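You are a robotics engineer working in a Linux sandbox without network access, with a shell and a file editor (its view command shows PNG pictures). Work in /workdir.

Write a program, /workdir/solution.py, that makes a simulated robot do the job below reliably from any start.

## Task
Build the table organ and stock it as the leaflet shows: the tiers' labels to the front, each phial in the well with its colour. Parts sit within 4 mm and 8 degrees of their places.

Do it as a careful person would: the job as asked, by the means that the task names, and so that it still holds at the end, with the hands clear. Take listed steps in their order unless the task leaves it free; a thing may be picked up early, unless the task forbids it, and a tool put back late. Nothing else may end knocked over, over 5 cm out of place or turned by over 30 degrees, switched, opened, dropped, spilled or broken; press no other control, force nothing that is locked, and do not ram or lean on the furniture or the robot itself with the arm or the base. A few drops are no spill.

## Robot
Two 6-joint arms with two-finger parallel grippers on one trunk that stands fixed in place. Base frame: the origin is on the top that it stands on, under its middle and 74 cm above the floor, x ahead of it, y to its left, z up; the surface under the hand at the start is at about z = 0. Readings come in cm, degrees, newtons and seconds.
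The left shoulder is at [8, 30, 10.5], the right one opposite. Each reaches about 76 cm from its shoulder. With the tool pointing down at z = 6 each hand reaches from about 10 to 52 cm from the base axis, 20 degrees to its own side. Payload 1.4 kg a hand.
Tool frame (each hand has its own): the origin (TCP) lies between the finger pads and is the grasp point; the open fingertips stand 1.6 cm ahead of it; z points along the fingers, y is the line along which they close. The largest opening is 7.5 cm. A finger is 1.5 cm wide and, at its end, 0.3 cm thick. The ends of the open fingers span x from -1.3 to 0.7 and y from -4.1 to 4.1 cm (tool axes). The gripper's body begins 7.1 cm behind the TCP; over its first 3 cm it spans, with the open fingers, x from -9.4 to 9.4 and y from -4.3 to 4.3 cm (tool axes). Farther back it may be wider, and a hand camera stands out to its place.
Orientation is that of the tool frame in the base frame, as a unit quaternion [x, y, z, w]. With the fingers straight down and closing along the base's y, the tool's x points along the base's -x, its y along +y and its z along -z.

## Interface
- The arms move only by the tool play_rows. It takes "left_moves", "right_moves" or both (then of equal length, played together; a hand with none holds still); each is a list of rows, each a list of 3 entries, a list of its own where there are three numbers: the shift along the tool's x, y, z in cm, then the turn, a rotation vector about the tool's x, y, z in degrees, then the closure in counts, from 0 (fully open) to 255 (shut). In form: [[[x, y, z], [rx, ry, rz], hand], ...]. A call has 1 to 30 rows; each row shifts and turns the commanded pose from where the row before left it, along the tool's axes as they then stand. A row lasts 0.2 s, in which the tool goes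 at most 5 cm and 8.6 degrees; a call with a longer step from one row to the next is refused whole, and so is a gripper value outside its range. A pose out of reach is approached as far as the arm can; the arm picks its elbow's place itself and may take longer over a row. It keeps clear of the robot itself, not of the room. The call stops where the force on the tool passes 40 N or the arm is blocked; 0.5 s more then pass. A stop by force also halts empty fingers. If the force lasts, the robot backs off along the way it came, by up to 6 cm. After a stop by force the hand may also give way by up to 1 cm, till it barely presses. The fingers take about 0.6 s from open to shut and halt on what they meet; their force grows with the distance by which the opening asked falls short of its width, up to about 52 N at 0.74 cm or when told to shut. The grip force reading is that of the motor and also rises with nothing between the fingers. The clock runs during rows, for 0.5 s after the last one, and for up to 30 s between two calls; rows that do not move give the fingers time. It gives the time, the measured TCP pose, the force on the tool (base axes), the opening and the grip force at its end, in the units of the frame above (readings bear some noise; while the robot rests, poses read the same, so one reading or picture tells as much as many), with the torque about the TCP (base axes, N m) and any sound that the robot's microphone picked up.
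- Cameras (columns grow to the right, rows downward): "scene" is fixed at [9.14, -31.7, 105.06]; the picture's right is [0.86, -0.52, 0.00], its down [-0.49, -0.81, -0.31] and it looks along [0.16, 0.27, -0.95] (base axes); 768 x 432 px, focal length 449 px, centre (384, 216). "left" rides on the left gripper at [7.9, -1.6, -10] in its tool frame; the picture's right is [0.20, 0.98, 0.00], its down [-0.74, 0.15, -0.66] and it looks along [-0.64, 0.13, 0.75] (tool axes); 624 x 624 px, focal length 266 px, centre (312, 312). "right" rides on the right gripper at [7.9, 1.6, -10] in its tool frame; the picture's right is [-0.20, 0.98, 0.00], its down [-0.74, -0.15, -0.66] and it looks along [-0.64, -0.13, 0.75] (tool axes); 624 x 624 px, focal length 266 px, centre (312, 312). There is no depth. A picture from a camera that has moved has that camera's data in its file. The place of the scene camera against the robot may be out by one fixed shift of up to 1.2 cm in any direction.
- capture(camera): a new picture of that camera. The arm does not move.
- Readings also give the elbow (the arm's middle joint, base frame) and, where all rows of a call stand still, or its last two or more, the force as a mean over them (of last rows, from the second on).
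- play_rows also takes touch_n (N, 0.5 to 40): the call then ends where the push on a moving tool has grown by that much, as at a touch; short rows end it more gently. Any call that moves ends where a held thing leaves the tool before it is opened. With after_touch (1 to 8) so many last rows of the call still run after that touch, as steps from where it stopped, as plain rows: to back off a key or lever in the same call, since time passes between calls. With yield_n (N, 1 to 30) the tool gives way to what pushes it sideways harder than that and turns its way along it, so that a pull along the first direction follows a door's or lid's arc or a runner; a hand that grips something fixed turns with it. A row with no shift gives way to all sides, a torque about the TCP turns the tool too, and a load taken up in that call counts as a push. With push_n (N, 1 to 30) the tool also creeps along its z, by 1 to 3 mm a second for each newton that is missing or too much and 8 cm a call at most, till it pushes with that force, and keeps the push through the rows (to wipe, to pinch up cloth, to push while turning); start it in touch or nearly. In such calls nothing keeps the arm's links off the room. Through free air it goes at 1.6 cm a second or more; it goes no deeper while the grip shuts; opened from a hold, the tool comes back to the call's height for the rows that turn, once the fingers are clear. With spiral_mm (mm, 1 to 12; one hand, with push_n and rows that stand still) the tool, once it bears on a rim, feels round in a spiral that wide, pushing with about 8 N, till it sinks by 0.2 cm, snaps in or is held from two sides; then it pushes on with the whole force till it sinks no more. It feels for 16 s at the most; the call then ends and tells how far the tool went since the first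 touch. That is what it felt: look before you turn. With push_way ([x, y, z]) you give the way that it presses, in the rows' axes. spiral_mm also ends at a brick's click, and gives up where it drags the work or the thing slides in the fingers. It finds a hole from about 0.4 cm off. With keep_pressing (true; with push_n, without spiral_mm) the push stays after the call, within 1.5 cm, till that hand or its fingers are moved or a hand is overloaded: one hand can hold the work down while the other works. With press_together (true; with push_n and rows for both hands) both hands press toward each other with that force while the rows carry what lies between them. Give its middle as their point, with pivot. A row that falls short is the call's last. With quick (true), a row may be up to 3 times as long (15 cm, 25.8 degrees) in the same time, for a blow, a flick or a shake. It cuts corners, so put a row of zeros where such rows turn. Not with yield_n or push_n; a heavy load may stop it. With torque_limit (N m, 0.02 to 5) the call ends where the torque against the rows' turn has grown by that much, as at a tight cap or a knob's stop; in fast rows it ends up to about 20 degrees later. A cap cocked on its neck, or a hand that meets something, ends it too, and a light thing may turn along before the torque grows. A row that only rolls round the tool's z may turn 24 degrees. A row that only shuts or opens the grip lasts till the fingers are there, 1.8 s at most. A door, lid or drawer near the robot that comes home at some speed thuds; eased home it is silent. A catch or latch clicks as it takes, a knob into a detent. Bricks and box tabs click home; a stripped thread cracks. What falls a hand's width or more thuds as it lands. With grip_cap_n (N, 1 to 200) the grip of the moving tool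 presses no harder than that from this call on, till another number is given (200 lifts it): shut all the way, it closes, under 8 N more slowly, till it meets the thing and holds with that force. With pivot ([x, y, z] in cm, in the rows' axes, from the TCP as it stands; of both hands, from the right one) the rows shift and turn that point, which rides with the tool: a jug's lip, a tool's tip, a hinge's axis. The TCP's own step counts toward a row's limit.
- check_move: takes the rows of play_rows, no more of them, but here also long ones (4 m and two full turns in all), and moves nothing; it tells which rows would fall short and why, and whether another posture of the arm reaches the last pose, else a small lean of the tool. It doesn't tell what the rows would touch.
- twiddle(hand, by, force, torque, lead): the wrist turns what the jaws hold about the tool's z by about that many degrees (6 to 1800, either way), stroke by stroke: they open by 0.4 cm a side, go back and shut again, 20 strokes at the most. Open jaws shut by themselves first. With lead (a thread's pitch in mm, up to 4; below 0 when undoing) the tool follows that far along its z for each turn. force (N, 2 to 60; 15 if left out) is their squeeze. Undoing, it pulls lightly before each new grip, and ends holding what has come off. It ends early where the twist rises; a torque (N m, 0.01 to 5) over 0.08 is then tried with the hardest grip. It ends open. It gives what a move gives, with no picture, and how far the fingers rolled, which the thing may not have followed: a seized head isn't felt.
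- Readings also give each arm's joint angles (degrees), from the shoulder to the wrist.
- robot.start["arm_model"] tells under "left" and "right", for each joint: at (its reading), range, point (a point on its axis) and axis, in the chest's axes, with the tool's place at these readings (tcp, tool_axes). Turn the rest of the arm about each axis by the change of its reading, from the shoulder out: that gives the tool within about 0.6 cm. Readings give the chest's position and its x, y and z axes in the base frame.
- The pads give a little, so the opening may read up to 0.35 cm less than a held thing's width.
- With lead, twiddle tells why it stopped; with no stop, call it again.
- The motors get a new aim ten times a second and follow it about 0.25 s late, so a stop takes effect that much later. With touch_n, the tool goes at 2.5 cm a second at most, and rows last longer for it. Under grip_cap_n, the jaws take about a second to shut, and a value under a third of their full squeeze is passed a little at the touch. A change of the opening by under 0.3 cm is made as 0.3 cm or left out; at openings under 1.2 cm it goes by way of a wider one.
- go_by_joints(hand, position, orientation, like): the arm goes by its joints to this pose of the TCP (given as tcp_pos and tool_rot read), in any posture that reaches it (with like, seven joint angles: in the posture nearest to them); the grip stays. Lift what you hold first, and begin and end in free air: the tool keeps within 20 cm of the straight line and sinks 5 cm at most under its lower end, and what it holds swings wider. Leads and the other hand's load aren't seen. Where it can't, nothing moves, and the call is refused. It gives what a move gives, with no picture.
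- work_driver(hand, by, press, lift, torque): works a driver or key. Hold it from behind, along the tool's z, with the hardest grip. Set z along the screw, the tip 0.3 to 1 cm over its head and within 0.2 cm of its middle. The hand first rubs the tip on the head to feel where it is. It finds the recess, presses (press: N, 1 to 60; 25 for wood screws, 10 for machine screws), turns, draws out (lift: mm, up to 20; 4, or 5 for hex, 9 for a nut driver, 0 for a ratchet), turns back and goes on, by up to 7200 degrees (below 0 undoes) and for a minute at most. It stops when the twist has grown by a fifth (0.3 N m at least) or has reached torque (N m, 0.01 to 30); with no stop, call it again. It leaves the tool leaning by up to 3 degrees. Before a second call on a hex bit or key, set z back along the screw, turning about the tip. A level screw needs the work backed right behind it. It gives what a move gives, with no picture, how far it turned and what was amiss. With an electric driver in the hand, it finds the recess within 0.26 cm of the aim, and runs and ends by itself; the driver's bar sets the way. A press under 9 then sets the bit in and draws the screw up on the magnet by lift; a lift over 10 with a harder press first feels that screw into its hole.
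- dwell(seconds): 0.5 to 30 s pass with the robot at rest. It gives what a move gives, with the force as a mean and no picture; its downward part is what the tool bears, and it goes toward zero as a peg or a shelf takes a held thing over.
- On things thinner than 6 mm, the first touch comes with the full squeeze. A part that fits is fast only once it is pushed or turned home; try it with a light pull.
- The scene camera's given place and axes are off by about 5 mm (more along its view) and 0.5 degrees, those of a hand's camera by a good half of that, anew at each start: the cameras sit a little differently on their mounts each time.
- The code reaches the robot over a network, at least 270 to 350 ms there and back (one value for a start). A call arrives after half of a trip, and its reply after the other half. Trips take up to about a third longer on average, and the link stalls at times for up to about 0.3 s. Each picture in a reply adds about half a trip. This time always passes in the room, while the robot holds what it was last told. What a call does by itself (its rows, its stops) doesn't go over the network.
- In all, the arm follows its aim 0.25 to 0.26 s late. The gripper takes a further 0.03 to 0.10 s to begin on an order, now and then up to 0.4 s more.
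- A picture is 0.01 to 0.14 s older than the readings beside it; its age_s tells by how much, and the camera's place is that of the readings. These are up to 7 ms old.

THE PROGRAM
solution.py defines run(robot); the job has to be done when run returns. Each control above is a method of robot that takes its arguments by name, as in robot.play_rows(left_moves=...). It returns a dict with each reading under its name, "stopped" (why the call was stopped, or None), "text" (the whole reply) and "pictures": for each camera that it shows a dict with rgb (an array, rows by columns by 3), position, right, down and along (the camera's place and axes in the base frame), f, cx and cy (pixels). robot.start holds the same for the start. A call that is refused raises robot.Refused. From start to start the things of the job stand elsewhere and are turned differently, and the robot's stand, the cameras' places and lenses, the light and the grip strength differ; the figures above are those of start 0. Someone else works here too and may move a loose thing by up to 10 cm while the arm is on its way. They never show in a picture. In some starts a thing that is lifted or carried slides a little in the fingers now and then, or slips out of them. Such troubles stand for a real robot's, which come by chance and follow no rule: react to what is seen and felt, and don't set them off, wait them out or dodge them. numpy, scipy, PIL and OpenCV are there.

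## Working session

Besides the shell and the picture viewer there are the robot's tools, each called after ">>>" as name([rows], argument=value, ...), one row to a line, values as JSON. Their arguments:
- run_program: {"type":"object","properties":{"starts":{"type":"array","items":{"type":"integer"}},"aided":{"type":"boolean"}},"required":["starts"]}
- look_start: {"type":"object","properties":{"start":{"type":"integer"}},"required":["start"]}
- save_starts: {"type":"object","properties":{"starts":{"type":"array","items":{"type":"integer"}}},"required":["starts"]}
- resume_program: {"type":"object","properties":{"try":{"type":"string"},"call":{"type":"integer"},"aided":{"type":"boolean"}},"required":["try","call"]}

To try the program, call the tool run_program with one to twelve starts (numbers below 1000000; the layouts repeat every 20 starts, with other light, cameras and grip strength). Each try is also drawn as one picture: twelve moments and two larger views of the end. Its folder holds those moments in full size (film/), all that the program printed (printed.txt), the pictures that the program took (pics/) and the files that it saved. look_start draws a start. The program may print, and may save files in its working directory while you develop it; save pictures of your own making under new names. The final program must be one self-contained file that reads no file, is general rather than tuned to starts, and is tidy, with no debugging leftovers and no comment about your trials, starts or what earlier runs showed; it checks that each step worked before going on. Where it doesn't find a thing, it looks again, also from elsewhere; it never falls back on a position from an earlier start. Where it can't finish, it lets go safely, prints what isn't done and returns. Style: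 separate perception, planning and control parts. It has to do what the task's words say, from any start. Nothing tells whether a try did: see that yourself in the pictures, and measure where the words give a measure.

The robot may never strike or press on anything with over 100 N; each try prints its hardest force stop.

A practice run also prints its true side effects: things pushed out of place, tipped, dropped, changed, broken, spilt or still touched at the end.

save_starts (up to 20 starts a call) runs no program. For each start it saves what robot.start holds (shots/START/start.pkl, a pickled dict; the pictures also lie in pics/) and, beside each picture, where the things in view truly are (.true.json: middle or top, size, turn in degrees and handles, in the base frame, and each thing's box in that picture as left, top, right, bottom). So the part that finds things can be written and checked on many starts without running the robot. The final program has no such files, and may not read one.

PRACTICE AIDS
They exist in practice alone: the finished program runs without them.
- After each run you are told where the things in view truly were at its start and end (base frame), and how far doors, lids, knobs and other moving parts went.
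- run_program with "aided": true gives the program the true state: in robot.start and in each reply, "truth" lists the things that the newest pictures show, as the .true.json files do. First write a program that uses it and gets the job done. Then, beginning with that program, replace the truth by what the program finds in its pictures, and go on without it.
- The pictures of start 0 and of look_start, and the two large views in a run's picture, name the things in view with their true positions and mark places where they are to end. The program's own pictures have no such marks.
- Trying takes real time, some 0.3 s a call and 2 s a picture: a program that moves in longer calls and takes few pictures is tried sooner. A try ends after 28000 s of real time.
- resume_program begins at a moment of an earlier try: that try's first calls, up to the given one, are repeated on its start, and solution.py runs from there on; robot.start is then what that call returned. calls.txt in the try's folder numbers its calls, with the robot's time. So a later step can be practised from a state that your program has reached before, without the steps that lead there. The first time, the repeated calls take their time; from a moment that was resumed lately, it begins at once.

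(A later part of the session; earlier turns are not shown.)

```bash
cd /workdir && cat src/dev_log.py src/c_world.py; sed -n 1,330p src/d_perception.py
```

```text
import pickle, time as _time  #DEV
np.set_printoptions(suppress=True,precision=2,linewidth=250,legacy='1.25')  #DEV
DEV=dict(log=None,n=0,t=0,t0=_time.time())  #DEV
def log(*a):  #DEV
    if DEV['log'] is None: DEV['log']=open('log.txt','w')  #DEV
    print(f"{DEV['n']:3d}",*a,file=DEV['log'],flush=True)  #DEV
def record(reply,arm,rows,options):  #DEV
    DEV['n']+=1;DEV['t']=reply['t']  #DEV
    with open('calls.pkl','ab') as f: pickle.dump(dict(n=DEV['n'],arm=arm.name,rows=rows,options=options,reply={k:v for k,v in reply.items() if k!='pictures'}),f)  #DEV
    if reply['stopped'] and 'as much as was asked' not in reply['stopped']: log('  STOP',reply['stopped'][:200])  #DEV
    for l in reply.get('text','').splitlines():  #DEV
        if any(k in l for k in('sound','thud','click','heard')): log('  SOUND',l[:150])  #DEV
def record_look(driver,picture,before):  #DEV
    DEV['n']+=1;DEV['cap']=DEV.get('cap',0)+1;w=driver.world;e=twist_between(before,picture.camera);q=getattr(picture,'quality',{})  #DEV
    log('  look',picture.arm.name[0],e[:3],np.degrees(e[3:]),len(picture.matched),' '.join(f"{t.name[:4]}:{v*100:.0f}/{picture.counts[t]}{'!'*int(t.missed)}" for t,v in q.items() if v<.55-.1*(t.name=='board') or t.holder))  #DEV
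    with open('looks.pkl','ab') as f: pickle.dump(dict(other=picture.arm.other.joints,mount=picture.arm.mount,n=DEV['n'],cap=DEV['cap'],arm=picture.arm.name,camera=picture.camera,width=picture.arm.width,joints=picture.arm.joints,errors=picture.arm.errors.copy(),poses={t.name:t.pose for t in w.known()},held=[t.name for t in w.known() if t.holder],quality={t.name:(v,picture.counts[t]) for t,v in q.items()}),f)  #DEV
def dev_save(job):  #DEV
    import resource;DEV['rss']=resource.getrusage(0).ru_maxrss//1024  #DEV
    w=job.world;pickle.dump(dict(start={a.name:(a.size,a.focal,a.centre) for a in w.arms},cov=w.cov,arms=[(a.errors,a.mount,a.seen_at,job.driver.closure[a]) for a in w.arms],things={n:{k:v for k,v in vars(t).items() if k not in('shape','holder')} for n,t in w.things.items()}),open(f"state_{DEV['n']+DEV.get('n0',0)}.pkl",'wb'))  #DEV
    if globals().get('DEV_STOP') and DEV['n']>=DEV_STOP or 'DEV_UNTIL' in globals() and all(w[n].seated for n in DEV_UNTIL):  #DEV
        for t in w.known(): log('  at',t.name,carry(t.pose,t.shape.middle[None])[0],round(np.degrees(np.arctan2(t.pose[1,0],t.pose[0,0]))),round(t.pose[2,2],2),t.label_votes)  #DEV
        raise SystemExit  #DEV
def dev_load(job):  #DEV
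    if 'DEV_STATE' not in globals(): return False  #DEV
    s=pickle.loads(DEV_STATE);w=job.world;w.cov=s['cov'];DEV['n0']=DEV_N  #DEV
    for a,v in zip(w.arms,s['arms']): a.errors,a.mount,a.seen_at,job.driver.closure[a]=v  #DEV
    for n,v in s['things'].items(): vars(w[n]).update(v)  #DEV
    exec(globals().get('DEV_HOOK',''))  #DEV
    return True  #DEV
def dev_drop(driver,arm,readings):  #DEV
    D=globals().get('DEV_DROP')  #DEV
    if not(D and arm.load and arm.load.name in D): return  #DEV
    th=arm.load;p,fmin,fmax=D.pop(th.name);rng=np.random.default_rng()  #DEV
    if rng.random()>p: return  #DEV
    k=int(rng.uniform(fmin,fmax)*len(readings))  #DEV
    if k: driver.play(arm,readings[:k])  #DEV
    log('DROP',th.name,k,len(readings),carry(th.pose,th.shape.middle[None])[0])  #DEV
    c=round(255*(1-(arm.width+1)/OPEN));driver.send(arm,[[[0,0,0],[0,0,0],c]]*5);driver.send(arm,[[[0,0,0],[0,0,0],255]]*4)  #DEV
    if arm.width<.5*driver.held_width[arm]: driver.world.lose(th);raise Trouble('dropped on purpose')  #DEV
    raise Trouble('drop failed')  #DEV
# ======================================================================================
# Perception: what is believed about the arms and the things
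# ======================================================================================

BASE, JOINTS, SAG, MOUNT, SLACK = (slice(6 * i, 6 * i + 6) for i in range(5))
STANDING = spread((0.25, 0.25, 0.02), (0.15, 0.15, 1.5))    # doubt about a thing just found on a top
TUMBLED = spread(0.25, 2.5)                                 # and about one that may lean on something
SLID = spread((0.25, 0.03, 0.25), (0.6, 3, 0.6))            # and about one that has slid between the fingers
MATCHED = 0.5       # the share of a part's edges that has to be found where they should be


class Arm:
    """One arm: its readings, and the errors by which the hand lies off them."""

    def __init__(self, name, start, slot):
        self.name = name
        self.sign = -1 if name == "left" else 1
        self.linkage = Linkage(self.sign)
        self.slots = slice(slot, slot + 30)
        self.errors = np.zeros(30)
        self.errors[BASE] = spread((0.1, -0.15 * self.sign, -0.1), (0, -0.9, 0))
        self.errors[JOINTS] = (-0.15, 0.25, 0.35, -0.25, -1.3, 0)
        self.errors[SAG] = (0, 0.33, -0.16, 1.14, 4.4, 0.1)
        self.load = self.other = None
        self.read(start)
        self.seen_at = self.joints
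        if name not in start.get("pictures", {}): start = pickle.loads(DEV_STATE)['start']; view = start[name]; self.size, self.focal, self.centre = view; return  #DEV
        view = start["pictures"][name]
        self.size = np.array(view["rgb"].shape[1::-1])
        self.focal, self.centre = view["f"], np.array([view["cx"], view["cy"]]) - 0.5
        axes = np.transpose([view["right"], view["down"], view["along"]])
        self.mount = inverse(self.reading) @ frame(axes, view["position"])

    SLACK_SPREAD = np.array([0.04, 0.05, 0.05, 0.1, 0.1, 0.12])
    PRIOR = np.r_[spread(0.3, 0.3), 0.3, 0.4, 0.4, 0.7, 0.7, 2.5,
                  0.01, 0.15, 0.15, 0.4, 1.0, 0.3, spread(0.3, 0.25), SLACK_SPREAD]

    def read(self, reply):
        rotation = Rotation.from_quat(reply[self.name + "_tool_rot"]).as_matrix()
        self.reading = frame(rotation, reply[self.name + "_tcp_pos"])
        self.joints = self.linkage.backward(self.reading)
        self.width = reply[self.name + "_gripper_width"]
        self.force = np.array(reply[self.name + "_ft_force"])  #DEV

    def tool(self, joints=None, errors=None):
        """Where the tool truly is at these joint readings."""
        joints = self.joints if joints is None else joints
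        errors = self.errors if errors is None else errors
        sag = errors[..., SAG] * self.linkage.gravity_levers(joints)
        foot = shift(*self.linkage.foot)
        return (nudge(foot, errors[..., BASE]) @ inverse(foot)
                @ self.linkage.forward(joints + errors[..., JOINTS] + errors[..., SLACK] + sag))

    def camera(self, errors=None):
        errors = self.errors if errors is None else errors
        return self.tool(errors=errors) @ nudge(self.mount, errors[..., MOUNT])

    def joints_for(self, tool, rounds=3):
        """The joint readings at which the tool truly has this pose."""
        joints = self.linkage.backward(tool)
        for _ in range(rounds):
            aim = self.linkage.forward(joints) @ inverse(self.tool(joints)) @ tool
            joints = self.linkage.backward(aim)
        return joints

    def reading_for(self, tool):
        return self.linkage.forward(self.joints_for(tool))


class Thing:
    def __init__(self, name, slot):
        self.name, self.shape = name, KIT[name]
        self.slots = slice(slot, slot + 6)
        self.local = None       # pose in the base frame, or in the tool frame while it is held
        self.holder = None
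        self.missed = False     # the last good view of its place didn't show it
        self.false_alarms = 0   # how often it was missed, and then found in its old place
        self.fell_at = None     # where it was lost, till it is found again and seen from close by
        self.seated = False
        self.label_votes = 0    # a tier: views that bear out which face has the label
        self.cap_misses = []    # a phial: how unlike each colour its cap was, view by view

    @property
    def pose(self):
        return self.holder.tool() @ self.local if self.holder else self.local

    @property
    def last_place(self):
        """Where a missing thing was last known to be, or None."""
        return self.pose[:3, 3] if self.missed and self.fell_at is None else self.fell_at

    @property
    def paints(self):
        return np.array([COLOURS[self.name] if paint == "own" else paint for paint in self.shape.paints])


class View:
    """A hand camera at a pose, and the part of its picture that the hand leaves free."""

    def __init__(self, arm):
        self.arm, self.camera = arm, arm.camera()
        self.size, self.focal, self.centre = arm.size, arm.focal, arm.centre
        self.other_hand = arm.other.tool()
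        covered = np.zeros(self.size[::-1], np.uint8)
        lens = nudge(arm.mount, arm.errors[MOUNT])
        balls = hand_balls(arm.width, arm.sign)
        fingers = balls[balls[:, 3] == 0, :3]
        for way in (-1, 1):
            for piece in (fingers[:, Z] > -1.5, fingers[:, Z] < -1.3):
                outline = self.project(fingers[piece & (way * fingers[:, Y] >= 0)], lens)
                cv2.fillConvexPoly(covered, cv2.convexHull(outline.astype(np.int32)), 1)
        covered[int(self.project(np.array([[0.6, 0, -6.2]]), lens)[0, 1]):] = 1
        self.free = cv2.dilate(covered, np.ones((11, 11), np.uint8)) == 0
        self.free[:3] = self.free[-3:] = self.free[:, :3] = self.free[:, -3:] = False

    def project(self, points, camera=None):
        seen = carry(inverse(self.camera if camera is None else camera), points)
        return self.centre + self.focal * seen[..., :2] / np.maximum(seen[..., 2:], 0.3)

    def cells(self, pixels):
        """Row and column indices; what is outside of the picture lands on its border."""
        cells = np.clip(pixels + 0.5, 0, self.size - 1).astype(int)
        return cells[..., 1], cells[..., 0]

    def normals(self, points, tangents, camera=None):
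        along = self.project(points + 0.02 * tangents, camera) - self.project(points, camera)
        return unit(along)[..., ::-1] * [1, -1]

    def edge_samples(self, shape, pose, spacing=4):
        """The shape's edge samples, thinned to lie about so many pixels apart."""
        camera = inverse(pose) @ self.camera
        points, tangents = shape.edges_from(camera[:3, 3])
        apart = length(self.project(points + STEP * tangents, camera) - self.project(points, camera))
        kept = np.arange(len(points)) * 0.618034 % 1 < apart / spacing
        return points[kept], tangents[kept]

    def outline_of(self, shape, pose):
        """The edge samples that would show if nothing else were in the way."""
        points = self.edge_samples(shape, pose)[0]
        return points[~shape.hides((inverse(pose) @ self.camera)[:3, 3], points)]


def tone_of(rgb):
    """Colours in the terms of PAINTS."""
    return np.log(rgb + 25) @ np.float32([[1 / 3, 1, 0], [1 / 3, -1, -1], [1 / 3, 0, 1]])


def paint_miss(tones, name):
    """How unlike the paint the tones are, in standard deviations; gloss and shade may pale or deepen it."""
    brightness, hue = PAINTS[name][0], np.float32(PAINTS[name][1:])
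    depth = np.clip(tones[..., 1:] @ hue / (hue @ hue), 0.7, 1.2)
    return np.hypot((tones[..., 0] - brightness) / 0.4, length(tones[..., 1:] - depth[..., None] * hue) / 0.1)


class EdgeField:
    """For eight directions: how much of an edge lies at or near each pixel."""

    def __init__(self, sharp, free):
        self.maps, self.free = {0: sharp * free}, free

    def blurred(self, reach):
        if reach not in self.maps:
            disc = cv2.getStructuringElement(cv2.MORPH_ELLIPSE, (reach + 1, reach + 1))
            self.maps[reach] = np.array([cv2.GaussianBlur(cv2.dilate(sharp, disc), (0, 0), reach / 2)
                                         for sharp in self.maps[0]]) * self.free
        return self.maps[reach]

    def near(self, cells, normals, reach):
        return self.blurred(reach)[(self.direction(normals), *cells)] / 255

    def without(self, cells, normals, free):
        """The field with these edges rubbed out."""
        known = np.zeros_like(self.maps[0])
        for aside in (-1, 0, 1):
            known[((self.direction(normals) + aside) % 8, *cells)] = 1
        disc = cv2.getStructuringElement(cv2.MORPH_ELLIPSE, (5, 5))
        return EdgeField(self.maps[0] >> 2 * np.array([cv2.dilate(each, disc) for each in known]), free)

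    @staticmethod
    def direction(normals):
        return np.rint(np.arctan2(normals[..., 1], normals[..., 0]) * 8 / np.pi).astype(int) % 8


class Picture(View):
    """A picture taken by a hand camera, with the edges and paints in it."""

    def __init__(self, rgb, arm):
        super().__init__(arm)
        self.rgb = cv2.GaussianBlur(rgb.astype(np.float32), (0, 0), 0.6)
        self.tones = tone_of(self.rgb)
        self.paint_maps, self.explained, self.matched = {}, {}, {}

    @cached_property
    def edges(self):
        levels = cv2.GaussianBlur(np.log(self.rgb + 25), (0, 0), 0.7)
        gx, gy = cv2.Sobel(levels, -1, 1, 0) / 8, cv2.Sobel(levels, -1, 0, 1) / 8
        xx, xy, yy = (gx * gx).sum(2), (gx * gy).sum(2), (gy * gy).sum(2)
        slopes = [np.sqrt(abs(xx * c * c + 2 * xy * c * s + yy * s * s))
                  for c, s in np.float32([(np.cos(a), np.sin(a)) for a in np.arange(8) * np.pi / 8])]
        maps = [np.tanh(np.maximum(slopes[i] - 1.5 * slopes[i - 4] - 0.004, 0) / 0.04) for i in range(8)]
        return EdgeField((255 * np.array(maps)).astype(np.uint8), self.free)

    def paint_map(self, name):
        if name not in self.paint_maps:
            likeness = np.exp(-0.5 * paint_miss(self.tones, name) ** 2)
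            self.paint_maps[name] = (255 * likeness).astype(np.uint8)
        return self.paint_maps[name]

    def seek(self, pose, root, points, tangents):
        """Twists of the pose that bring the edge samples, which ride on it, onto edges; best first.

        The twists that are tried spread as the root times a normal variable.
        """
        pixels = self.project(points)
        _, patch, crowd = np.unique(pixels // 40, axis=0, return_inverse=True, return_counts=True)
        chosen = np.argsort(RANDOM.random(len(points)) * crowd[patch.ravel()])[:250]
        normals, points = self.normals(points[chosen], tangents[chosen]), carry(inverse(pose), points[chosen])

        def moved(draws):
            return self.project(points, inverse(nudge(pose, draws @ root.T)) @ self.camera)

        def rate(draws, reach):
            cells = self.cells(moved(draws))
            return (self.edges.near(cells, normals, reach).mean(1) / (self.free[cells].mean(1) + 0.1)
                    - 0.001 * length(draws) ** 2)

        axes = np.eye(root.shape[1])
        slopes = (moved(0.01 * axes) - pixels[chosen]).reshape(len(axes), -1) / 0.01
        metric = slopes @ slopes.T / len(points)
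        blur = np.sqrt(np.trace(metric))
        if blur < 1.5:
            return np.zeros((1, 6))
        draws = 1.6 * RANDOM.normal(size=(int(np.clip(2 * blur ** 3, 300, 10000)), len(axes)))
        for reach, kept in [(8, 150), (8, 80)] * bool(blur > 6) + [(4, 40), (4, 16), (2, 8), (2, 4)]:
            whiten = np.linalg.cholesky(metric / reach ** 2 + axes)
            draws = draws[best_apart(draws @ whiten, rate(draws, reach), kept, 1.5)]
            near = np.repeat(draws, 1200 // kept, 0)
            draws = np.vstack([draws, near + 0.4 * RANDOM.normal(size=near.shape) @ np.linalg.inv(whiten)])
        return draws[best_apart(draws @ whiten, rate(draws, 2), 4 if blur > 6 else 1, 3)] @ root.T

    def edges_across(self, pixels, normals, reach):
        """Offsets and strengths of the five strongest edges along each normal."""
        offsets = np.arange(-reach - 1, reach + 1.01, 0.5)
        profile = 0
        for aside in (-1, 0, 1):
            at = (pixels + aside * normals[:, ::-1] * [1, -1])[:, None] + offsets[:, None] * normals[:, None]
            profile = profile + cv2.remap(self.rgb, at.astype(np.float32), None, cv2.INTER_LINEAR,
                                          borderMode=cv2.BORDER_REPLICATE) / 3
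        slope = length(profile[:, 2:] - profile[:, :-2])
        before, here, after = slope[:, :-2], slope[:, 1:-1], slope[:, 2:]
        peak = (here >= before) & (here > after)
        places = offsets[2:-2] + peak * 0.25 * (before - after) / np.minimum(before - 2 * here + after, -1e-6)
        contrast = here / (length(profile[:, 2:-2]) + 40)
        strength = peak * contrast ** 2 / (contrast ** 2 + 0.06 ** 2)
        strongest = np.argsort(-strength, 1)[:, :5]
        return np.take_along_axis(places, strongest, 1), np.take_along_axis(strength, strongest, 1)


class EdgeMatch:
    """The picture's edges near a part's visible edge samples."""

    def __init__(self, picture, pose, points, tangents, reach):
        points, tangents = carry(pose, points), tangents @ pose[:3, :3].T
        pixels, normals = picture.project(points), picture.normals(points, tangents)
        depth = carry(inverse(picture.camera), points)[:, Z:]
        slope = np.c_[picture.focal * normals, -(normals * (pixels - picture.centre)).sum(1)] / depth
        slope = slope @ picture.camera[:3, :3].T
        self.jacobian = np.c_[slope, np.cross(points - pose[:3, 3], slope)]
        self.model_error = 0.02 * picture.focal / depth[:, 0]
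        self.places, self.strengths = picture.edges_across(pixels, normals, reach)

    def weigh(self, twist, tolerance):
        """Where the edges lie once the part has moved by the twist, and how sure each is."""
        miss = (self.places - (self.jacobian @ twist)[:, None]) / np.hypot(tolerance, self.model_error)[:, None]
        weights = self.strengths * np.exp(-0.5 * miss ** 2)
        total = weights.sum(1)
        return (weights * self.places).sum(1) / (total + 1e-9), total / (total + 0.25)


def best_apart(places, scores, count, apart):
    """The indices of the best scores, leaving out those whose places are close to a better one's."""
    left, chosen = np.argsort(-scores), []
    while len(left) and len(chosen) < count:
        chosen.append(left[0])
        left = left[abs(places[left] - places[left[0]]).max(1) > apart]
    return chosen


def bears_out(thing, points, found):
    """Whether enough of a thing's edge samples were found, in each of its thirds as well."""
    if thing.shape in (BOARD, LEAFLET):
        return found.mean() > MATCHED - 0.1
    along = np.ptp(thing.shape.corners, axis=0).argmax()
    third = np.digitize(points[:, along], np.linspace(*np.sort(thing.shape.corners[:, along])[[0, -1]], 4)[1:3])
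    worst = ((np.bincount(third, found) + 8) / (np.bincount(third) + 12)).min()
    needed = MATCHED - 0.05 * min(thing.false_alarms, 3)
    return found.mean() > needed + 0.07 * thing.missed and worst > needed - 0.08


def label_line(face, z):
    """Points along a tier's front (-1) or back (1) face."""
    return np.array([(2.33 * face, y, z) for y in np.arange(-7.5, 7.6, 0.25)])


def transport(source, target):
    """Turns a twist about one point into the same motion about another."""
    matrix = np.eye(6)
    matrix[:3, 3:] = np.cross(np.eye(3), target - source).T
    return matrix


def both_axes(rotation):
    return np.kron(np.eye(2), rotation[:3, :3])


class Fit(namedtuple("Fit", "change cov found")):
    """A change of the states, their covariance after it, and how surely each edge sample was found."""

    @property
    def quality(self):
        found = np.concatenate(list(self.found.values()))
        return found.sum() / (len(found) + 4)


class World:
    """The arms and the things, with the joint uncertainty of all of them."""

    EDGE_BIAS = spread(0.02, 0.12)      # what one picture can't tell about a part's pose

    def __init__(self, start):
        self.arms = [Arm("left", start, 0), Arm("right", start, 30)]
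        self.arms[0].other, self.arms[1].other = self.arms[::-1]
        self.things = {name: Thing(name, 60 + 6 * i) for i, name in enumerate(KIT)}
        self.cov = np.diag(np.r_[Arm.PRIOR, Arm.PRIOR, np.zeros(6 * len(KIT))] ** 2)

    def __getitem__(self, name):
        return self.things[name]

    def known(self):
        return [thing for thing in self.things.values() if thing.local is not None]

    def missing(self):
        return [thing for thing in self.things.values() if thing.local is None or thing.missed]

    def layout(self):
        """The poses of the known things that no hand holds, by name."""
        return {thing.name: thing.pose for thing in self.known() if not thing.holder}

    def rename(self, things, names):
        """Swaps the names among things that are alike."""
        for thing, name in zip(things, names):
            thing.name, self.things[name] = name, thing

    def rewrite(self, slots, rows, noise):
        """Makes these states the linear function of all states that rows gives, plus noise."""
        change = np.eye(len(self.cov))
        change[slots] = rows
        self.cov = change @ self.cov @ change.T
        self.cov[slots, slots] += np.diag(np.square(noise))

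    def own_rows(self, slots):
        return np.eye(len(self.cov))[slots]

    def arm_rows(self, arm, camera):
        """The pose of the arm's camera or tool, and its twist as a function of the states."""
        probes = arm.errors + 1e-4 * np.vstack([np.zeros(30), np.eye(30)])
        poses = arm.camera(probes) if camera else arm.tool(errors=probes)
        return poses[0], twist_between(poses[0], poses[1:]).T / 1e-4 @ self.own_rows(arm.slots)

    def thing_rows(self, thing):
        if not thing.holder:
            return self.own_rows(thing.slots)
        tool, rows = self.arm_rows(thing.holder, False)
        return (transport(tool[:3, 3], thing.pose[:3, 3]) @ rows
                + both_axes(tool) @ self.own_rows(thing.slots))

    def age(self, arm):
        """The slack of a joint is drawn anew as the joint turns."""
        kept = np.exp(-abs(arm.joints - arm.seen_at) / 12 - 0.01)
        slots = slice(arm.slots.start + SLACK.start, arm.slots.stop)
        self.rewrite(slots, kept[:, None] * self.own_rows(slots), Arm.SLACK_SPREAD * np.sqrt(1 - kept ** 2))
        arm.errors[SLACK] *= kept
        arm.seen_at = arm.joints

    def put(self, thing, pose, doubt):
        """Starts a thing afresh at this pose."""
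        thing.local = inverse(thing.holder.tool()) @ pose if thing.holder else pose
        thing.missed, thing.seated, thing.label_votes, thing.cap_misses = False, False, 0, []
        self.rewrite(thing.slots, 0, doubt)

    def loosen(self, thing, doubt):
        """The thing may have moved by this much; a held one turns about the grip."""
        lever = transport(np.zeros(3), thing.local[:3, 3]) if thing.holder else np.eye(6)
        self.cov[thing.slots, thing.slots] += lever @ np.diag(doubt ** 2) @ lever.T

    def jolt(self, things, doubt):
        """The things may have been pushed about as one."""
        levers = sum(self.own_rows(thing.slots).T @ transport(things[0].pose[:3, 3], thing.pose[:3, 3])
                     for thing in things)
        self.cov += levers @ np.diag(doubt ** 2) @ levers.T

    def correct(self, change):
        for arm in self.arms:
            arm.errors += change[arm.slots]
        for thing in self.known():
            thing.local = nudge(thing.local, change[thing.slots])

    def assume(self, rows, values, doubt):
        """Takes in that rows times the states' errors has these values."""
        gain = self.cov @ rows.T @ np.linalg.inv(rows @ self.cov @ rows.T + np.diag(np.square(doubt)))
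        self.correct(gain @ values)
        self.cov -= gain @ rows @ self.cov

    def attach(self, thing, arm, held):
        """The fingers have shut on the thing, and drawn it into the plane of the pose held."""
        self.age(arm)
        tool, rows = self.arm_rows(arm, False)
        rows = self.own_rows(thing.slots) - transport(tool[:3, 3], thing.pose[:3, 3]) @ rows
        self.rewrite(thing.slots, both_axes(tool).T @ rows, np.zeros(6))
        thing.local, thing.holder, arm.load = inverse(tool) @ thing.pose, arm, thing
        thing.seated, thing.false_alarms = False, 0
        self.loosen(thing, spread((0.04, 0.5, 0.04), (3, 0.4, 3)))
        drawn = [1, 3, 5]
        about_grip = transport(thing.local[:3, 3], np.zeros(3))[drawn]
        self.assume(about_grip @ self.own_rows(thing.slots),
                    about_grip @ twist_between(thing.local, held), spread(0.08, 0.6)[drawn])
```

```bash
cd /workdir && sed -n 331,570p src/d_perception.py
```

```text
    def detach(self, thing, doubt):
        arm = thing.holder
        self.age(arm)
        self.rewrite(thing.slots, self.thing_rows(thing), doubt)
        thing.local, thing.holder, arm.load = thing.pose, None, None

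    def lose(self, thing):
        """The thing has fallen out of the hand, or has been pushed away."""
        thing.fell_at = carry(thing.pose, thing.shape.middle[None])[0]
        if thing.holder:
            thing.holder.load = None
        thing.holder, thing.local, thing.missed = None, None, False

    def visible(self, view, points, without=None):
        """Which points are in view, and hidden neither by a hand nor by a known thing."""
        seen = view.free[view.cells(view.project(points))]
        solids = [(thing.shape, thing.pose) for thing in self.known() if thing is not without]
        for shape, pose in solids + [(IDLE_HAND, view.other_hand)]:
            if seen.any():
                back = inverse(pose)
                seen[seen] = ~shape.hides((back @ view.camera)[:3, 3], carry(back, points[seen]))
        return seen

    def samples(self, view, thing):
        pose = thing.pose
        points, tangents = view.edge_samples(thing.shape, pose)
        seen = self.visible(view, carry(pose, points))
        return points[seen], tangents[seen]

    def relative_rows(self, picture, things):
        """The things' twists as the camera sees them, as a function of the states."""
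        camera, rows = self.arm_rows(picture.arm, True)
        return np.vstack([self.thing_rows(thing) - transport(camera[:3, 3], thing.pose[:3, 3]) @ rows
                          for thing in things])

    def align(self, picture, samples):
        """First guesses of the states' errors, from a search over the camera's likely poses."""
        anchor = max(samples, key=lambda thing: len(samples[thing][0]))
        rows = self.relative_rows(picture, [anchor])
        doubt = rows @ self.cov @ rows.T + np.diag(self.EDGE_BIAS ** 2)
        points = np.vstack([carry(thing.pose, samples[thing][0]) for thing in samples])
        tangents = np.vstack([samples[thing][1] @ thing.pose[:3, :3].T for thing in samples])
        twists = picture.seek(anchor.pose, np.linalg.cholesky(doubt), points, tangents)
        return twists @ np.linalg.solve(doubt, rows @ self.cov)

    def fit(self, picture, samples, change):
        """Fits the things' edges, starting from a change of the states."""
        things = list(samples)
        rows = self.relative_rows(picture, things)
        doubt = rows @ self.cov @ rows.T + np.diag(np.tile(self.EDGE_BIAS ** 2, len(things)))
        twists = rows @ change
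        poses = [thing.pose for thing in things]
        blocks = [slice(6 * i, 6 * i + 6) for i in range(len(things))]
        for tolerances in ((3, 3, 2.3, 2.3, 1.7, 1.7, 1.3), (1.3, 1, 1, 0.8, 0.8, 0.8)):
            begin = twists
            matches = [EdgeMatch(picture, nudge(pose, begin[block]), *samples[thing], 2 * tolerances[0] + 2)
                       for thing, pose, block in zip(things, poses, blocks)]
            for tolerance in tolerances:
                information, pull, found = np.zeros(doubt.shape), np.zeros(len(doubt)), {}
                for thing, match, block in zip(things, matches, blocks):
                    places, weights = match.weigh((twists - begin)[block], tolerance)
                    weighted = match.jacobian.T * weights / (1 + match.model_error ** 2)
                    information[block, block] = weighted @ match.jacobian
                    pull[block] = weighted @ (places + match.jacobian @ begin[block])
                    found[thing] = weights
                solved = np.linalg.inv(np.eye(len(doubt)) + information @ doubt)
                twists = doubt @ solved @ pull
        gain = self.cov @ rows.T @ solved
        return Fit(gain @ pull, self.cov - gain @ information @ rows @ self.cov, found)

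    def take_in(self, picture, fit, samples):
        self.correct(fit.change)
        self.cov = (fit.cov + fit.cov.T) / 2
        picture.camera = picture.arm.camera()
        picture.matched.update({thing: fit.found[thing].mean() for thing in samples})

    def slides(self, picture, thing):
        """Poses (tool frame) to which a held thing may have slid or turned between the fingers."""
        tool, pose = thing.holder.tool(), thing.pose
        across = tool[:3, Y]
        down = across[Z] * across - [0, 0, 1]
        ways = [np.r_[down, 0, 0, 0], np.r_[0.25 * np.cross(across, unit(down)), 0, 0, 0], np.r_[0, 0, 0, 0.1 * across]]
        root = transport((tool @ [0, 0, 1, 1])[:3], pose[:3, 3]) @ np.transpose(ways)
        points, tangents = picture.edge_samples(thing.shape, pose)
        shown = ~thing.shape.hides((inverse(pose) @ picture.camera)[:3, 3], points)
        shown &= carry(inverse(picture.camera) @ pose, points)[:, Z] > 2
        shown &= (abs(picture.project(carry(pose, points)) - picture.centre) < 0.6 * picture.size).all(1)
        if shown.sum() < 12:
            return []
        twists = picture.seek(pose, root, carry(pose, points[shown]), tangents[shown] @ pose[:3, :3].T)
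        return inverse(tool) @ nudge(pose, twists)

    def follow(self, picture, thing):
        """Fits a held thing: where it was, or where it has slid if that fits clearly better."""
        held, before, options = thing.local, self.cov, []
        tool, expected = thing.holder.tool(), len(self.samples(picture, thing)[0])
        for local in [held, held.copy(), *self.slides(picture, thing)]:
            thing.local, self.cov = local, before.copy()
            if local is not held:
                self.loosen(thing, SLID)
            samples = {thing: self.samples(picture, thing)}
            count = len(samples[thing][0])
            if count >= 12:
                fit = self.fit(picture, samples, np.zeros(len(before)))
                corners = thing.shape.corners
                moved = carry(tool @ nudge(local, fit.change[thing.slots]), corners) - carry(tool @ held, corners)
                unlikely = 0.03 + 0.012 * length(moved).max() + 0.1 * max(moved[:, Z].mean() - 0.3, 0)
                rating = 0.45 + (fit.quality - 0.45) * min(count / max(expected, 1), 1)
                options.append((rating - unlikely * (local is not held), local, fit, samples))
        thing.local, self.cov = held, before
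        if options:
            rating, local, fit, samples = max(options, key=lambda option: option[0])
            picture.quality[thing], picture.counts[thing] = fit.quality, len(samples[thing][0])  #DEV
            if rating > MATCHED:
                thing.local = local
                self.take_in(picture, fit, samples)
                if local is not held: log("  SLID", thing.name, round(options[0][0], 2), round(fit.quality, 2), twist_between(thing.holder.tool() @ held, thing.pose) * [1, 1, 1, 57, 57, 57])  #DEV

    def refit(self, picture, thing, seen, quality):
        """Tries whether a thing that fits only this well has just shifted or leant a little; returns whether."""
        before, samples = self.cov.copy(), {thing: seen}
        self.loosen(thing, TUMBLED)
        fit = max((self.fit(picture, samples, guess) for guess in self.align(picture, samples)),
                  key=lambda each: each.quality)
        log("  refit", thing.name, round(quality, 2), round(fit.quality, 2), fit.change[thing.slots] * [1, 1, 1, 57, 57, 57])  #DEV
        if fit.quality > max(MATCHED, quality) + 0.1 and bears_out(thing, seen[0], fit.found[thing]):
            self.take_in(picture, fit, samples)
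            return True
        self.cov = before
        return False

    def compare(self, picture):
        """Fits the things that stand about, and notes which of them aren't where they were."""
        samples = {thing: self.samples(picture, thing) for thing in self.known() if not thing.holder}
        samples = {thing: seen for thing, seen in samples.items() if len(seen[0]) >= 12}
        picture.counts.update({thing: len(seen[0]) for thing, seen in samples.items()})  #DEV
        if not samples:
            return
        fits = [self.fit(picture, samples, guess) for guess in self.align(picture, samples)]
        fit = max(fits, key=lambda each: each.quality)
        if len(fits) > 1:
            fit = self.fit(picture, samples, fit.change)
        picture.quality.update({thing: found.mean() for thing, found in fit.found.items()})  #DEV
        picture.raw = (fit, samples)  #DEV
        if len(fits) > 1 and fit.quality < MATCHED - 0.05:
            return
        found = fit.found
        matched = {thing: seen for thing, seen in samples.items() if bears_out(thing, seen[0], found[thing])}
        if matched:
            fit = fit if len(matched) == len(samples) else self.fit(picture, matched, fit.change)
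            self.take_in(picture, fit, matched)
        for thing, seen in samples.items():
            if thing.shape not in (BOARD, LEAFLET) and len(seen[0]) >= 45:
                if len(seen[0]) > min(250, 0.5 * len(picture.outline_of(thing.shape, thing.pose))):
                    thing.missed = not (thing in matched or self.refit(picture, thing, seen, found[thing].mean()))

    def observe(self, picture):
        """Takes a picture in, and notes in it which things it bore out."""
        arm = picture.arm
        self.age(arm)
        picture.camera = arm.camera()
        picture.counts, picture.quality = {}, {}  #DEV
        if arm.load:
            self.follow(picture, arm.load)
        self.compare(picture)
        if arm.other.load:
            self.follow(picture, arm.other.load)
        for thing in picture.matched:
            self.read_colours(picture, thing)

    def read_colours(self, picture, thing):
        if thing.shape is TIER:
            self.read_label(picture, thing)
        elif thing.shape is CREST and not thing.holder:
            self.read_collars(picture, thing)
        elif thing.shape is PHIAL and not thing.holder:
            cap = carry(thing.pose, PHIAL.spots[np.array(PHIAL.paints) == "own"])
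            tones = picture.tones[picture.cells(picture.project(cap[self.visible(picture, cap)]))]
            if len(tones) >= 5:
                thing.cap_misses.append([np.minimum(paint_miss(tones, COLOURS[name]), 4).mean() for name in WELLS])

    def read_label(self, picture, tier):
        """The label makes one long face ripple in colour; turns the tier round if that is its back."""
        for face in (-1, 1):
            low, middle, high = (carry(tier.pose, label_line(face, z)) for z in (0.35, 0.85, 1.35))
            height = (picture.project(high) - picture.project(low)) * picture.normals(middle, tier.pose[:3, Y])
            seen = self.visible(picture, low) & self.visible(picture, high) & (abs(height.sum(1)) > 4)
            if seen.mean() > 0.5:
                tones = picture.tones[picture.cells(picture.project(middle[seen]))]
                ripple = np.percentile(length(tones[3:] - tones[:-3]), 70)
                vote = int(ripple > 0.11) - int(ripple < 0.07)
                tier.label_votes = min(tier.label_votes - face * vote, 3)
        if tier.label_votes < 0:
            tier.local, tier.label_votes = tier.local @ turn(Z, 180), -tier.label_votes

    def read_collars(self, picture, crest):
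        """The collars reach the top edge only; turns the crest over if they show at the other edge."""
        over, found = crest.pose @ shift(z=CREST.middle[Z]) @ turn(Y, 180) @ shift(z=-CREST.middle[Z]), []
        for pose in (crest.pose, over):
            points, tangents = picture.edge_samples(CREST, pose, 2)
            seen = (abs(points[:, X]) > 0.6) & (points[:, Z] > 3.1) & (abs(tangents[:, Z]) > 0.9)
            seen &= self.visible(picture, carry(pose, points), crest)
            seen &= ~CREST.hides((inverse(pose) @ picture.camera)[:3, 3], points)
            if seen.sum() < 8:
                return
            found.append(EdgeMatch(picture, pose, points[seen], tangents[seen], 4).weigh(np.zeros(6), 1.5)[1].mean())
        DEV.setdefault('collars', []).append(found)  #DEV
        if found[1] > max(found[0] + 0.3, 0.6):
            log("  CREST TURNED OVER", found)  #DEV
            self.put(crest, over, TUMBLED / 2)

    def sort_phials(self):
        """Gives the phials the names that suit their caps best, as these were seen of late."""
        phials = [self[name] for name in WELLS]
        misses = [np.mean(thing.cap_misses[-8:] or np.zeros((1, len(WELLS))), 0) for thing in phials]
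        self.rename(phials, [phials[i].name for i in linear_sum_assignment(misses)[1]])

    def sight_fingers(self, picture):
        """Finds how the camera sits on its mount, from the outline of the open fingers."""
        arm, outline = picture.arm, finger_outline(picture.arm.width)
        twist, doubt = np.zeros(6), np.diag(spread(0.3, 0.25) ** 2)
        picture.camera = lens = nudge(arm.mount, arm.errors[MOUNT])
        for tolerance in (6, 5, 4, 3, 2, 1.5, 1, 1, 0.8):
            match = EdgeMatch(picture, nudge(np.eye(4), twist), outline.points[::2], outline.tangents[::2],
                              2 * tolerance + 2)
            begin = twist
            for _ in range(3):
                places, weights = match.weigh(twist - begin, tolerance)
                weighted = match.jacobian.T * weights
                twist = np.linalg.solve(weighted @ match.jacobian + np.linalg.inv(doubt),
                                        weighted @ (places + match.jacobian @ begin))
        if weights.mean() > MATCHED:
            rows = -transport(lens[:3, 3], np.zeros(3)) @ self.own_rows(arm.slots)[MOUNT]
            self.assume(rows[:3], twist[:3], np.full(3, 0.06))
        picture.camera = arm.camera()
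        log("fingers", arm.name, round(weights.mean(), 2), twist[:3])  #DEV
```

```bash
cd /workdir && cat src/d_search.py src/g_job.py
```

```text
# ======================================================================================
# Perception: finding things
# ======================================================================================

BEARINGS = unit(RANDOM.normal(size=(400, 3)))
FOUND = 0.78        # the rating that a pose needs


def in_work_area(points, extra=0):
    """Which points are in front of the robot and near enough to an arm."""
    ahead, aside = points[:, X] - 6, abs(points[:, Y]) - 30
    return (ahead > 2) & (aside < 35) & (np.hypot(ahead, aside) < 59 + extra)


def in_batches(function, poses):
    """The function's values for many poses, a few thousand at a time to spare memory."""
    return np.concatenate([function(batch) for batch in np.array_split(poses, 1 + len(poses) // 3000)])


@lru_cache(maxsize=None)
def aspects(shape):
    """For each bearing from the part: edge samples, their tangents and spots that show from there."""
    def some(shown, count):
        shown = np.flatnonzero(shown) if shown.any() else np.arange(len(shown))
        return shown[((np.arange(count) + 0.5) * len(shown) / count).astype(int)]

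    rows = []
    for eye in shape.middle + 30 * BEARINGS:
        points, tangents = shape.edges_from(eye)
        edges = some(~shape.hides(eye, points), 20 + int(4 * shape.radius))
        rows.append((points[edges], tangents[edges], some(~shape.hides(eye, shape.spots), 14)))
    return [np.array(column) for column in zip(*rows)]


class Search:
    """Looks for one thing in several pictures at once, by trying poses."""

    def __init__(self, world, thing, pictures, radius=np.inf):
        self.world, self.thing, self.shape, self.pictures = world, thing, thing.shape, pictures
        self.radius = radius    # round its last place, if it has one
        self.others = [other for other in world.known() if other is not thing and not other.missed]
        self.space = Space([(other.shape, other.pose) for other in self.others])
        names, self.paint_of = np.unique(thing.paints, return_inverse=True)
        self.edges = {picture: self.unexplained(picture) for picture in pictures}
        self.paints = {picture: np.array([picture.paint_map(name) for name in names]) * self.edges[picture].free
                       for picture in pictures}

    def unexplained(self, picture):
        """The picture's edges, but for those of the known things and the leaflet's print."""
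        cells, normals = [np.zeros((2, 0), int)], [np.zeros((0, 2))]
        free = picture.free.astype(np.uint8)
        for other in self.others:
            if other.shape is LEAFLET:
                sheet = carry(other.pose, LEAFLET.points)
                sheet = picture.project(sheet[carry(inverse(picture.camera), sheet)[:, Z] > 2])
                if len(sheet):
                    cv2.fillConvexPoly(free, cv2.convexHull(sheet.astype(np.int32)), 0)
            if other not in picture.explained:
                points, tangents = picture.edge_samples(other.shape, other.pose, 2)
                points, tangents = carry(other.pose, points), tangents @ other.pose[:3, :3].T
                seen = self.world.visible(picture, points)
                picture.explained[other] = (picture.cells(picture.project(points[seen])),
                                            picture.normals(points[seen], tangents[seen]))
            cells.append(picture.explained[other][0])
            normals.append(picture.explained[other][1])
        return picture.edges.without(np.hstack(cells), np.vstack(normals), free > 0)

    def stances(self, count, tumbled):
        """Random attitudes and heights: at rest on the table, the board or the plinth, or any at all."""
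        rests = np.array(self.shape.rests)
        rests = rests[RANDOM.integers(len(rests), size=count) * (RANDOM.random(count) < 0.6)]
        heights = RANDOM.choice((0, BOARD_TOP, BOARD_TOP, BOARD_TOP + PLINTH_TOP), count)
        if tumbled:
            lean = RANDOM.choice((0, 0.1, 0.5), (count, 1)) * RANDOM.normal(size=(count, 6)) * [0, 0, 0, 1, 1, 0]
            rests = self.shape.grounded(nudge(rests, lean))
            heights = np.where(RANDOM.random(count) < 0.3, RANDOM.uniform(0, 12, count), heights)
        return shift(z=heights) @ turn(Z, RANDOM.uniform(0, 360, count)) @ rests

    def guesses(self, poses):
        """Slides each pose sideways till one of its spots lies on a pixel of that spot's paint."""
        found = []
        for picture, some in zip(self.pictures, np.array_split(poses, len(self.pictures))):
            spots = RANDOM.integers(len(self.paint_of), size=len(some))
            pixels = np.zeros((len(some), 2))
            busy = self.edges[picture].blurred(8).max(0) / 255
            for paint, likeness in enumerate(self.paints[picture]):
                sums = np.cumsum((likeness * busy) ** 2)
                drawn = self.paint_of[spots] == paint
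                cells = np.searchsorted(sums, sums[-1] * RANDOM.random(drawn.sum()))
                pixels[drawn] = np.transpose(np.unravel_index(cells, likeness.shape)[::-1])
            rays = np.c_[(pixels - picture.centre) / picture.focal, np.ones(len(some))] @ picture.camera[:3, :3].T
            offsets = carry(some, self.shape.spots[spots, None])[:, 0] - picture.camera[:3, 3]
            slides = rays * offsets[:, Z:] / np.minimum(rays[:, Z:], -0.01) - offsets
            found.append(shift(*slides.T[:2]) @ some)
        return np.concatenate(found)

    def rough(self, poses, reach=None):
        """Scores by the paints, and with a reach by the edges too, as if nothing stood in the way."""
        points, tangents, spots = aspects(self.shape)
        back, paint, edge = inverse(poses), np.array([[0], [0.5]]), np.array([[0], [0.5]])
        for picture in self.pictures:
            cameras, free = back @ picture.camera, self.edges[picture].free
            bearing = (np.float32(cameras[:, :3, 3] - self.shape.middle) @ np.float32(BEARINGS.T)).argmax(1)
            cells = picture.cells(picture.project(self.shape.spots[spots[bearing]], cameras))
            likeness = self.paints[picture][(self.paint_of[spots[bearing]], *cells)] / 255
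            paint = paint + [likeness.mean(1), free[cells].mean(1)]
            if reach:
                normals = picture.normals(points[bearing], tangents[bearing], cameras)
                cells = picture.cells(picture.project(points[bearing], cameras))
                edge = edge + [self.edges[picture].near(cells, normals, reach).mean(1), free[cells].mean(1)]
        return edge[0] / edge[1] + 0.6 * paint[0] / paint[1]

    def possible(self, poses, sunk=0.0):
        """Which poses keep the part in the searched area, near a support and at most so deep in it."""
        middles = carry(poses, self.shape.middle[None])[:, 0]
        inside = in_work_area(middles, 18 * (self.shape is LEAFLET))
        if self.thing.last_place is not None:
            inside &= length((middles - self.thing.last_place)[:, :2]) < self.radius
        if self.others:
            gaps = self.space.gap(poses[inside], np.c_[self.shape.core, 0 * self.shape.core[:, 0]])
            inside[inside] = (gaps > -sunk) & ((gaps < 2.2) | (self.shape is LEAFLET))
        return inside

    def floats(self, pose, within=0.45):
        """Whether the part lacks something to rest on, at any side of its centre."""
        shape = self.shape
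        if shape is LEAFLET or not self.others:
            return False
        balls = np.vstack([shape.hull, np.c_[shape.points, 0 * shape.points[:, 0]], shape.outlines])
        points = carry(pose, balls[:, :3])
        touching = points[self.space.gap(shift(*points.T), np.zeros((1, 4))) - balls[:, 3] < within]
        reach = (touching - carry(pose, shape.centre[None]))[:, :2] @ BEARINGS[:, :2].T
        return (reach.max(0, initial=-np.inf) < -0.5).any()

    def distinct(self, poses, scores, count, apart):
        """The best poses, with none close to a better one."""
        corners = np.sort(carry(poses, self.shape.corners), 1)
        corners = corners.mean(1, keepdims=True) if self.shape.round else corners
        left, chosen = np.argsort(-scores), []
        while len(left) and len(chosen) < count:
            chosen.append(left[0])
            left = left[(abs(corners[left] - corners[left[0]]).max((1, 2)) > apart)
                        | (poses[left, :3, Z] @ poses[left[0], :3, Z] < 0.9)]
        return poses[chosen]

    def jitter(self, poses, scale):
        """Random neighbours; they turn about the part's middle."""
        middle = shift(*self.shape.middle)
        return nudge(poses @ middle, scale * RANDOM.normal(size=poses.shape[:-2] + (6,))) @ inverse(middle)

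    def climb(self, poses, scale, count, rate):
        """Moves each pose to the best of its neighbours."""
        tried = self.jitter(np.repeat(poses[:, None], count, 1), scale * (np.arange(count) > 0)[:, None])
        scores = rate(tried.reshape(-1, 4, 4)).reshape(-1, count)
        return tried[np.arange(len(poses)), scores.argmax(1)], scores.max(1)

    def rater(self, pose):
        """A function that rates the edges and paints at poses near this one, by what shows of it."""
        shown = []
        for picture in self.pictures:
            points, tangents = picture.edge_samples(self.shape, pose, 5)
            both = np.vstack([points, self.shape.spots])
            seen = self.world.visible(picture, carry(pose, both), self.thing)
            seen &= self.edges[picture].free[picture.cells(picture.project(carry(pose, both)))]
            seen &= ~self.shape.hides((inverse(pose) @ picture.camera)[:3, 3], both)
            edges, spots = np.split(seen, [len(points)])
            normals = picture.normals(points[edges], tangents[edges], inverse(pose) @ picture.camera)
            shown.append((picture, points[edges], normals, np.flatnonzero(spots)))

        def rate(poses, reach):
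            edge, paint = 0, 0
            for picture, points, normals, spots in shown:
                cameras = inverse(poses) @ picture.camera
                edge += self.edges[picture].near(picture.cells(picture.project(points, cameras)),
                                                 normals, reach).sum(-1)
                cells = picture.cells(picture.project(self.shape.spots[spots], cameras))
                paint += self.paints[picture][(self.paint_of[spots], *cells)].sum(-1) / 255
            return (edge / (sum(len(each[1]) for each in shown) + 2 * self.shape.radius),
                    paint / (sum(len(each[3]) for each in shown) + 2))
        return rate

    def best(self, tumbled, seeds=(), rating=FOUND):
        """The pose that fits best, or None if none fits well."""
        shape = self.shape
        scale = spread(1, 60 / shape.radius) * (0.6 if tumbled else np.array([1, 1, 0, 0, 0, 1]))
        poses = self.guesses(self.stances((20000 if shape.round else 60000) * (1 + tumbled), tumbled))
        poses = poses[in_batches(partial(self.possible, sunk=0.5 * tumbled), poses)]
        if not len(poses):
            return None
        poses = poses[np.argsort(-in_batches(self.rough, poses))[:8000 * (1 + tumbled)]]
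        scores = in_batches(partial(self.rough, reach=8), poses)
        poses = np.array([*self.distinct(poses, scores, 120 * (1 + tumbled), 1.5), *seeds])
        for step, reach, kept in ((0.7, 8, 80), (0.5, 8, 50), (0.4, 4, 30), (0.25, 4, 15), (0.2, 4, 6)):
            for _ in range(1 + 2 * tumbled):
                poses, scores = self.climb(poses, step * scale, 30, lambda some: self.rough(some, reach))
            scores = (scores + self.upright(poses)) * self.possible(poses, step * tumbled)
            if tumbled and reach < 8:
                scores -= [0.2 * self.floats(pose, 0.45 + 2 * step) for pose in poses]
            poses = self.distinct(poses, scores, kept * (1 + tumbled), 0.7)
        best = (rating, None)
        tried = []  #DEV
        for pose in poses:
            for steps in (((0.3, 4), (0.2, 4), (0.15, 2)), ((0.1, 2), (0.07, 2), (0.05, 2))) * (1 + tumbled):
                rate = self.rater(pose)
                for step, reach in steps:
                    pose = self.climb(pose[None], step * scale, 60,
                                      lambda some: np.dot((1, 0.4), rate(some, reach)))[0][0]
            edge, paint = rate(pose, 2)
            tried.append((round(edge + 0.4 * paint, 2), 'FLOATS' * int(self.floats(pose)), round(edge, 2), carry(pose, shape.middle[None])[0], round(np.degrees(np.arctan2(pose[1, 0], pose[0, 0]))), round(pose[2, 2], 2)))  #DEV
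            score = edge + 0.4 * paint - 0.2 * self.floats(pose)
            if edge > 0.55 and score > rating and self.possible(pose[None])[0]:
                best = max(best, (score + self.upright(pose), pose), key=lambda each: each[0])
        log("  search", self.thing.name, "FOUND" if best[1] is not None else "none", int(tumbled), *max(tried, key=lambda t: t[0]))  #DEV
        return best[1]

    @staticmethod
    def upright(poses):
        """A bonus for standing the right way up."""
        return 0.1 * (poses[..., Z, Z] > 0.8)


def anchor(world, picture):
    """Looks for the plinth; if it shows, it tells where the board is and how the camera is turned."""
    plinth, board = world["plinth"], world["board"]
    seen = Search(world, plinth, [picture]).best(True)
    if seen is None or seen[Z, Z] < 0.98:
        return
    level = shift(*seen[:2, 3], BOARD_TOP) @ turn(Z, np.degrees(np.arctan2(seen[1, 0], seen[0, 0])))
    world.put(plinth, level, spread((4, 4, 0.02), (0.15, 0.15, 8)))
    world.put(board, level, np.zeros(6))
    world.rewrite(board.slots, world.own_rows(plinth.slots), spread((0.15, 0.15, 0.01), (0.03, 0.03, 0.3)))
    world.assume(world.relative_rows(picture, [plinth]), twist_between(level, seen), spread(0.4, 1))
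    world.observe(picture)


def locate(world, thing, pictures, tumbled, rating, radius):
    """Searches the pictures for a missing thing, and puts it where it is found."""
    seeds = [world["board"].pose @ rack for rack in thing.shape.racks] + [thing.pose] * thing.missed
    layout = world.layout()
    if thing.name in CARRIERS and all(name in layout for name in CARRIERS[thing.name]):
        seeds.append(seat_of(layout, thing.name).pose)
    pose = Search(world, thing, pictures, radius).best(tumbled, seeds, rating)
    if pose is None:
        return
    if thing.missed:
        pose = nearest_twin(thing.shape, pose, thing.pose)
        moved = length(carry(pose, thing.shape.corners) - carry(thing.pose, thing.shape.corners)).max()
        thing.false_alarms = (thing.false_alarms + 1) * (moved < 0.6)
        if moved < 0.3:
            thing.missed = False
            return
    world.put(thing, pose, TUMBLED if tumbled or thing.missed else STANDING)
    for other in world.missing():
        if other.missed and thing.shape.distance(carry(inverse(pose) @ other.pose, other.shape.core)).min() < -0.3:
            world.lose(other)
    for picture in pictures:
        picture.explained.pop(thing, None)
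        world.read_colours(picture, thing)
    world.sort_phials()


# ======================================================================================
# The job
# ======================================================================================

class Job:
    """Seats the parts in the leaflet's order; after any trouble it looks again and plans anew."""

    MOST_TROUBLES = 12      # for one part
    MOST_MOVES = 90

    def __init__(self, robot):
        self.robot, self.world = robot, World(robot.start)
        self.driver = Driver(robot, self.world)
        self.scout = Scout(self.driver)
        self.troubles = dict.fromkeys(STEPS_OF_JOB, 0)
        self.trouble_run = 0    # troubles since the last move that worked
        self.move = None
        self.inspected = False

    def to_do(self):
        """The parts that aren't seen to sit in their seats."""
        layout = self.world.layout()
        for name in STEPS_OF_JOB:
            thing = self.world[name]
            laden = any(is_seated(layout, other, 3, 25) for other in CARRIERS if name in CARRIERS[other])
            thing.seated = is_seated(layout, name, *((1.2, 12) if laden else (0.5, 8) if thing.seated else (0.4, 6)))
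            thing.seated &= all(self.world[carrier].seated for carrier in CARRIERS[name] if carrier != "plinth")
        return [name for name in STEPS_OF_JOB if not self.world[name].seated]

    def free_hands(self):
        """Sets down what a failed move has left in a hand."""
        if self.move and self.move.arm.load:
            self.driver.park(self.move.arm.other)
            options = plan_set_down(self.world, self.move)
            if not options:
                raise Trouble(f"there is no place to set the {self.move.thing.name} down")
            log("SET DOWN", len(options), options[0].end.pose[:3, 3])  #DEV
            Delivery(self.driver, options[RANDOM.integers(np.clip(5 * self.trouble_run - 4, 1, len(options)))]).run()

    def get_clear(self):
        """Lifts a hand that has lost its load away from where that fell."""
        if self.move and self.move.thing.fell_at is not None and self.driver.closure[self.move.arm] == 255:
            self.driver.work_fingers(self.move.arm, self.move.grip.opening)
            self.driver.rise(self.move.arm)

    def inspect(self):
        """Looks the finished organ over from the front."""
        self.driver.park(self.world.arms[0])
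        points = np.vstack([carry(self.world[name].pose, KIT[name].points[::60]) for name in STEPS_OF_JOB])
        self.scout.view(points, 12)
        self.inspected = True

    def advance(self):
        """Does the next thing that has to be done. Returns False when nothing is left."""
        if not self.scout.surveyed:
            self.scout.survey(self.robot.start)
        self.free_hands()
        self.get_clear()
        self.scout.find_missing()
        self.world.sort_phials()
        names = self.to_do()
        dev_save(self)  #DEV
        if not names:
            if self.inspected:
                return False
            self.inspect()
            return True
        if set(SIDE_NAMES) <= set(names):
            sides = [self.world[name] for name in SIDE_NAMES]
            across = [(inverse(self.world["plinth"].pose) @ side.pose)[Y, 3] for side in sides]
            self.world.rename(sides, SIDE_NAMES[::-1] if across[0] > across[1] else SIDE_NAMES)
        if names[0] in ROWS:
            self.scout.read_label(self.world[names[0]])
        step = plan_step(self.world, names, 1.5 * self.troubles[names[0]])
        if not step:
            self.world[names[0]].missed = True
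            raise Trouble(f"there is no way to move the {names[0]}")
        self.scout.album, self.inspected = [], False
        if isinstance(step, Shove):
            log("MOVE SHOVE", step.thing.name, step.arm.name, step.touch[:3, 3], step.touch[:3, 2], step.way, len(step.poses) - 1)  #DEV
            self.move = None
            push_out(self.driver, step)
        else:
            self.move = step
            log("MOVE", step.thing.name, step.arm.name, step.grip.width, "final" if step.final else step.end.pose[:3, 3], "tilt", round(np.degrees(np.arccos(-step.grip.pose[2, 2]))), f"t={DEV['t']:.0f} rss={DEV.get('rss')}")  #DEV
            Pickup(self.driver, step).run()
            Delivery(self.driver, step).run()
        return True

    def work(self):
        for _ in range(self.MOST_MOVES):
            try:
                if not self.advance():
                    return
                self.trouble_run = 0
            except (Trouble, np.linalg.LinAlgError) as trouble:
                log("TROUBLE", trouble)  #DEV
                self.trouble_run += 1
                name = next((name for name in STEPS_OF_JOB if not self.world[name].seated), STEPS_OF_JOB[-1])
                self.troubles[name] += 1
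                if self.troubles[name] > self.MOST_TROUBLES:
                    raise
            last = self.driver.last_picture
            if not self.scout.album and last and last.matched and all(t.fell_at is None for t in self.world.missing()):
                self.scout.album = [last]
        raise Trouble("it takes too many moves")

    def let_go(self):
        """The last resort: lowers a load till it rests on something, where it was taken if possible, and opens."""
        if self.move and self.move.arm.load:
            driver, (thing, arm, grip, start, *_) = self.driver, self.move
            with suppress(Trouble):
                driver.travel(arm, shift(z=3) @ start.pose @ grip.pose)
            height = carry(thing.pose, thing.shape.corners)[:, Z].min() if arm.load else 0
            driver.glide(arm, shift(z=-height) @ arm.tool(), 0.2, touch_n=6)
            if arm.load:
                self.world.detach(thing, TUMBLED)
            driver.work_fingers(arm, grip.opening)
            driver.glide(arm, arm.tool() @ shift(*grip.away), 0.6)

    def withdraw(self):
        """Lets go of what is held, on a free place if at all possible, and takes both hands away."""
        for step in (self.free_hands, self.let_go, *(partial(self.driver.park, arm) for arm in self.world.arms * 2)):
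            with suppress(Trouble):
                step()


def run(robot):
    job = Job(robot)
    job.scout.surveyed = dev_load(job)  #DEV
    try:
        job.work()
    except Exception as error:      # whatever has gone wrong, the hands still have to let go safely
        print("Stopped:", error)
        import traceback; traceback.print_exc()  #DEV
    job.withdraw()
    layout = job.world.layout()
    undone = [name for name in STEPS_OF_JOB if job.world[name].missed or not is_seated(layout, name, 0.5, 8)]
    print("Not done: " + ", ".join(undone) if undone else "The organ is built and stocked.")
```

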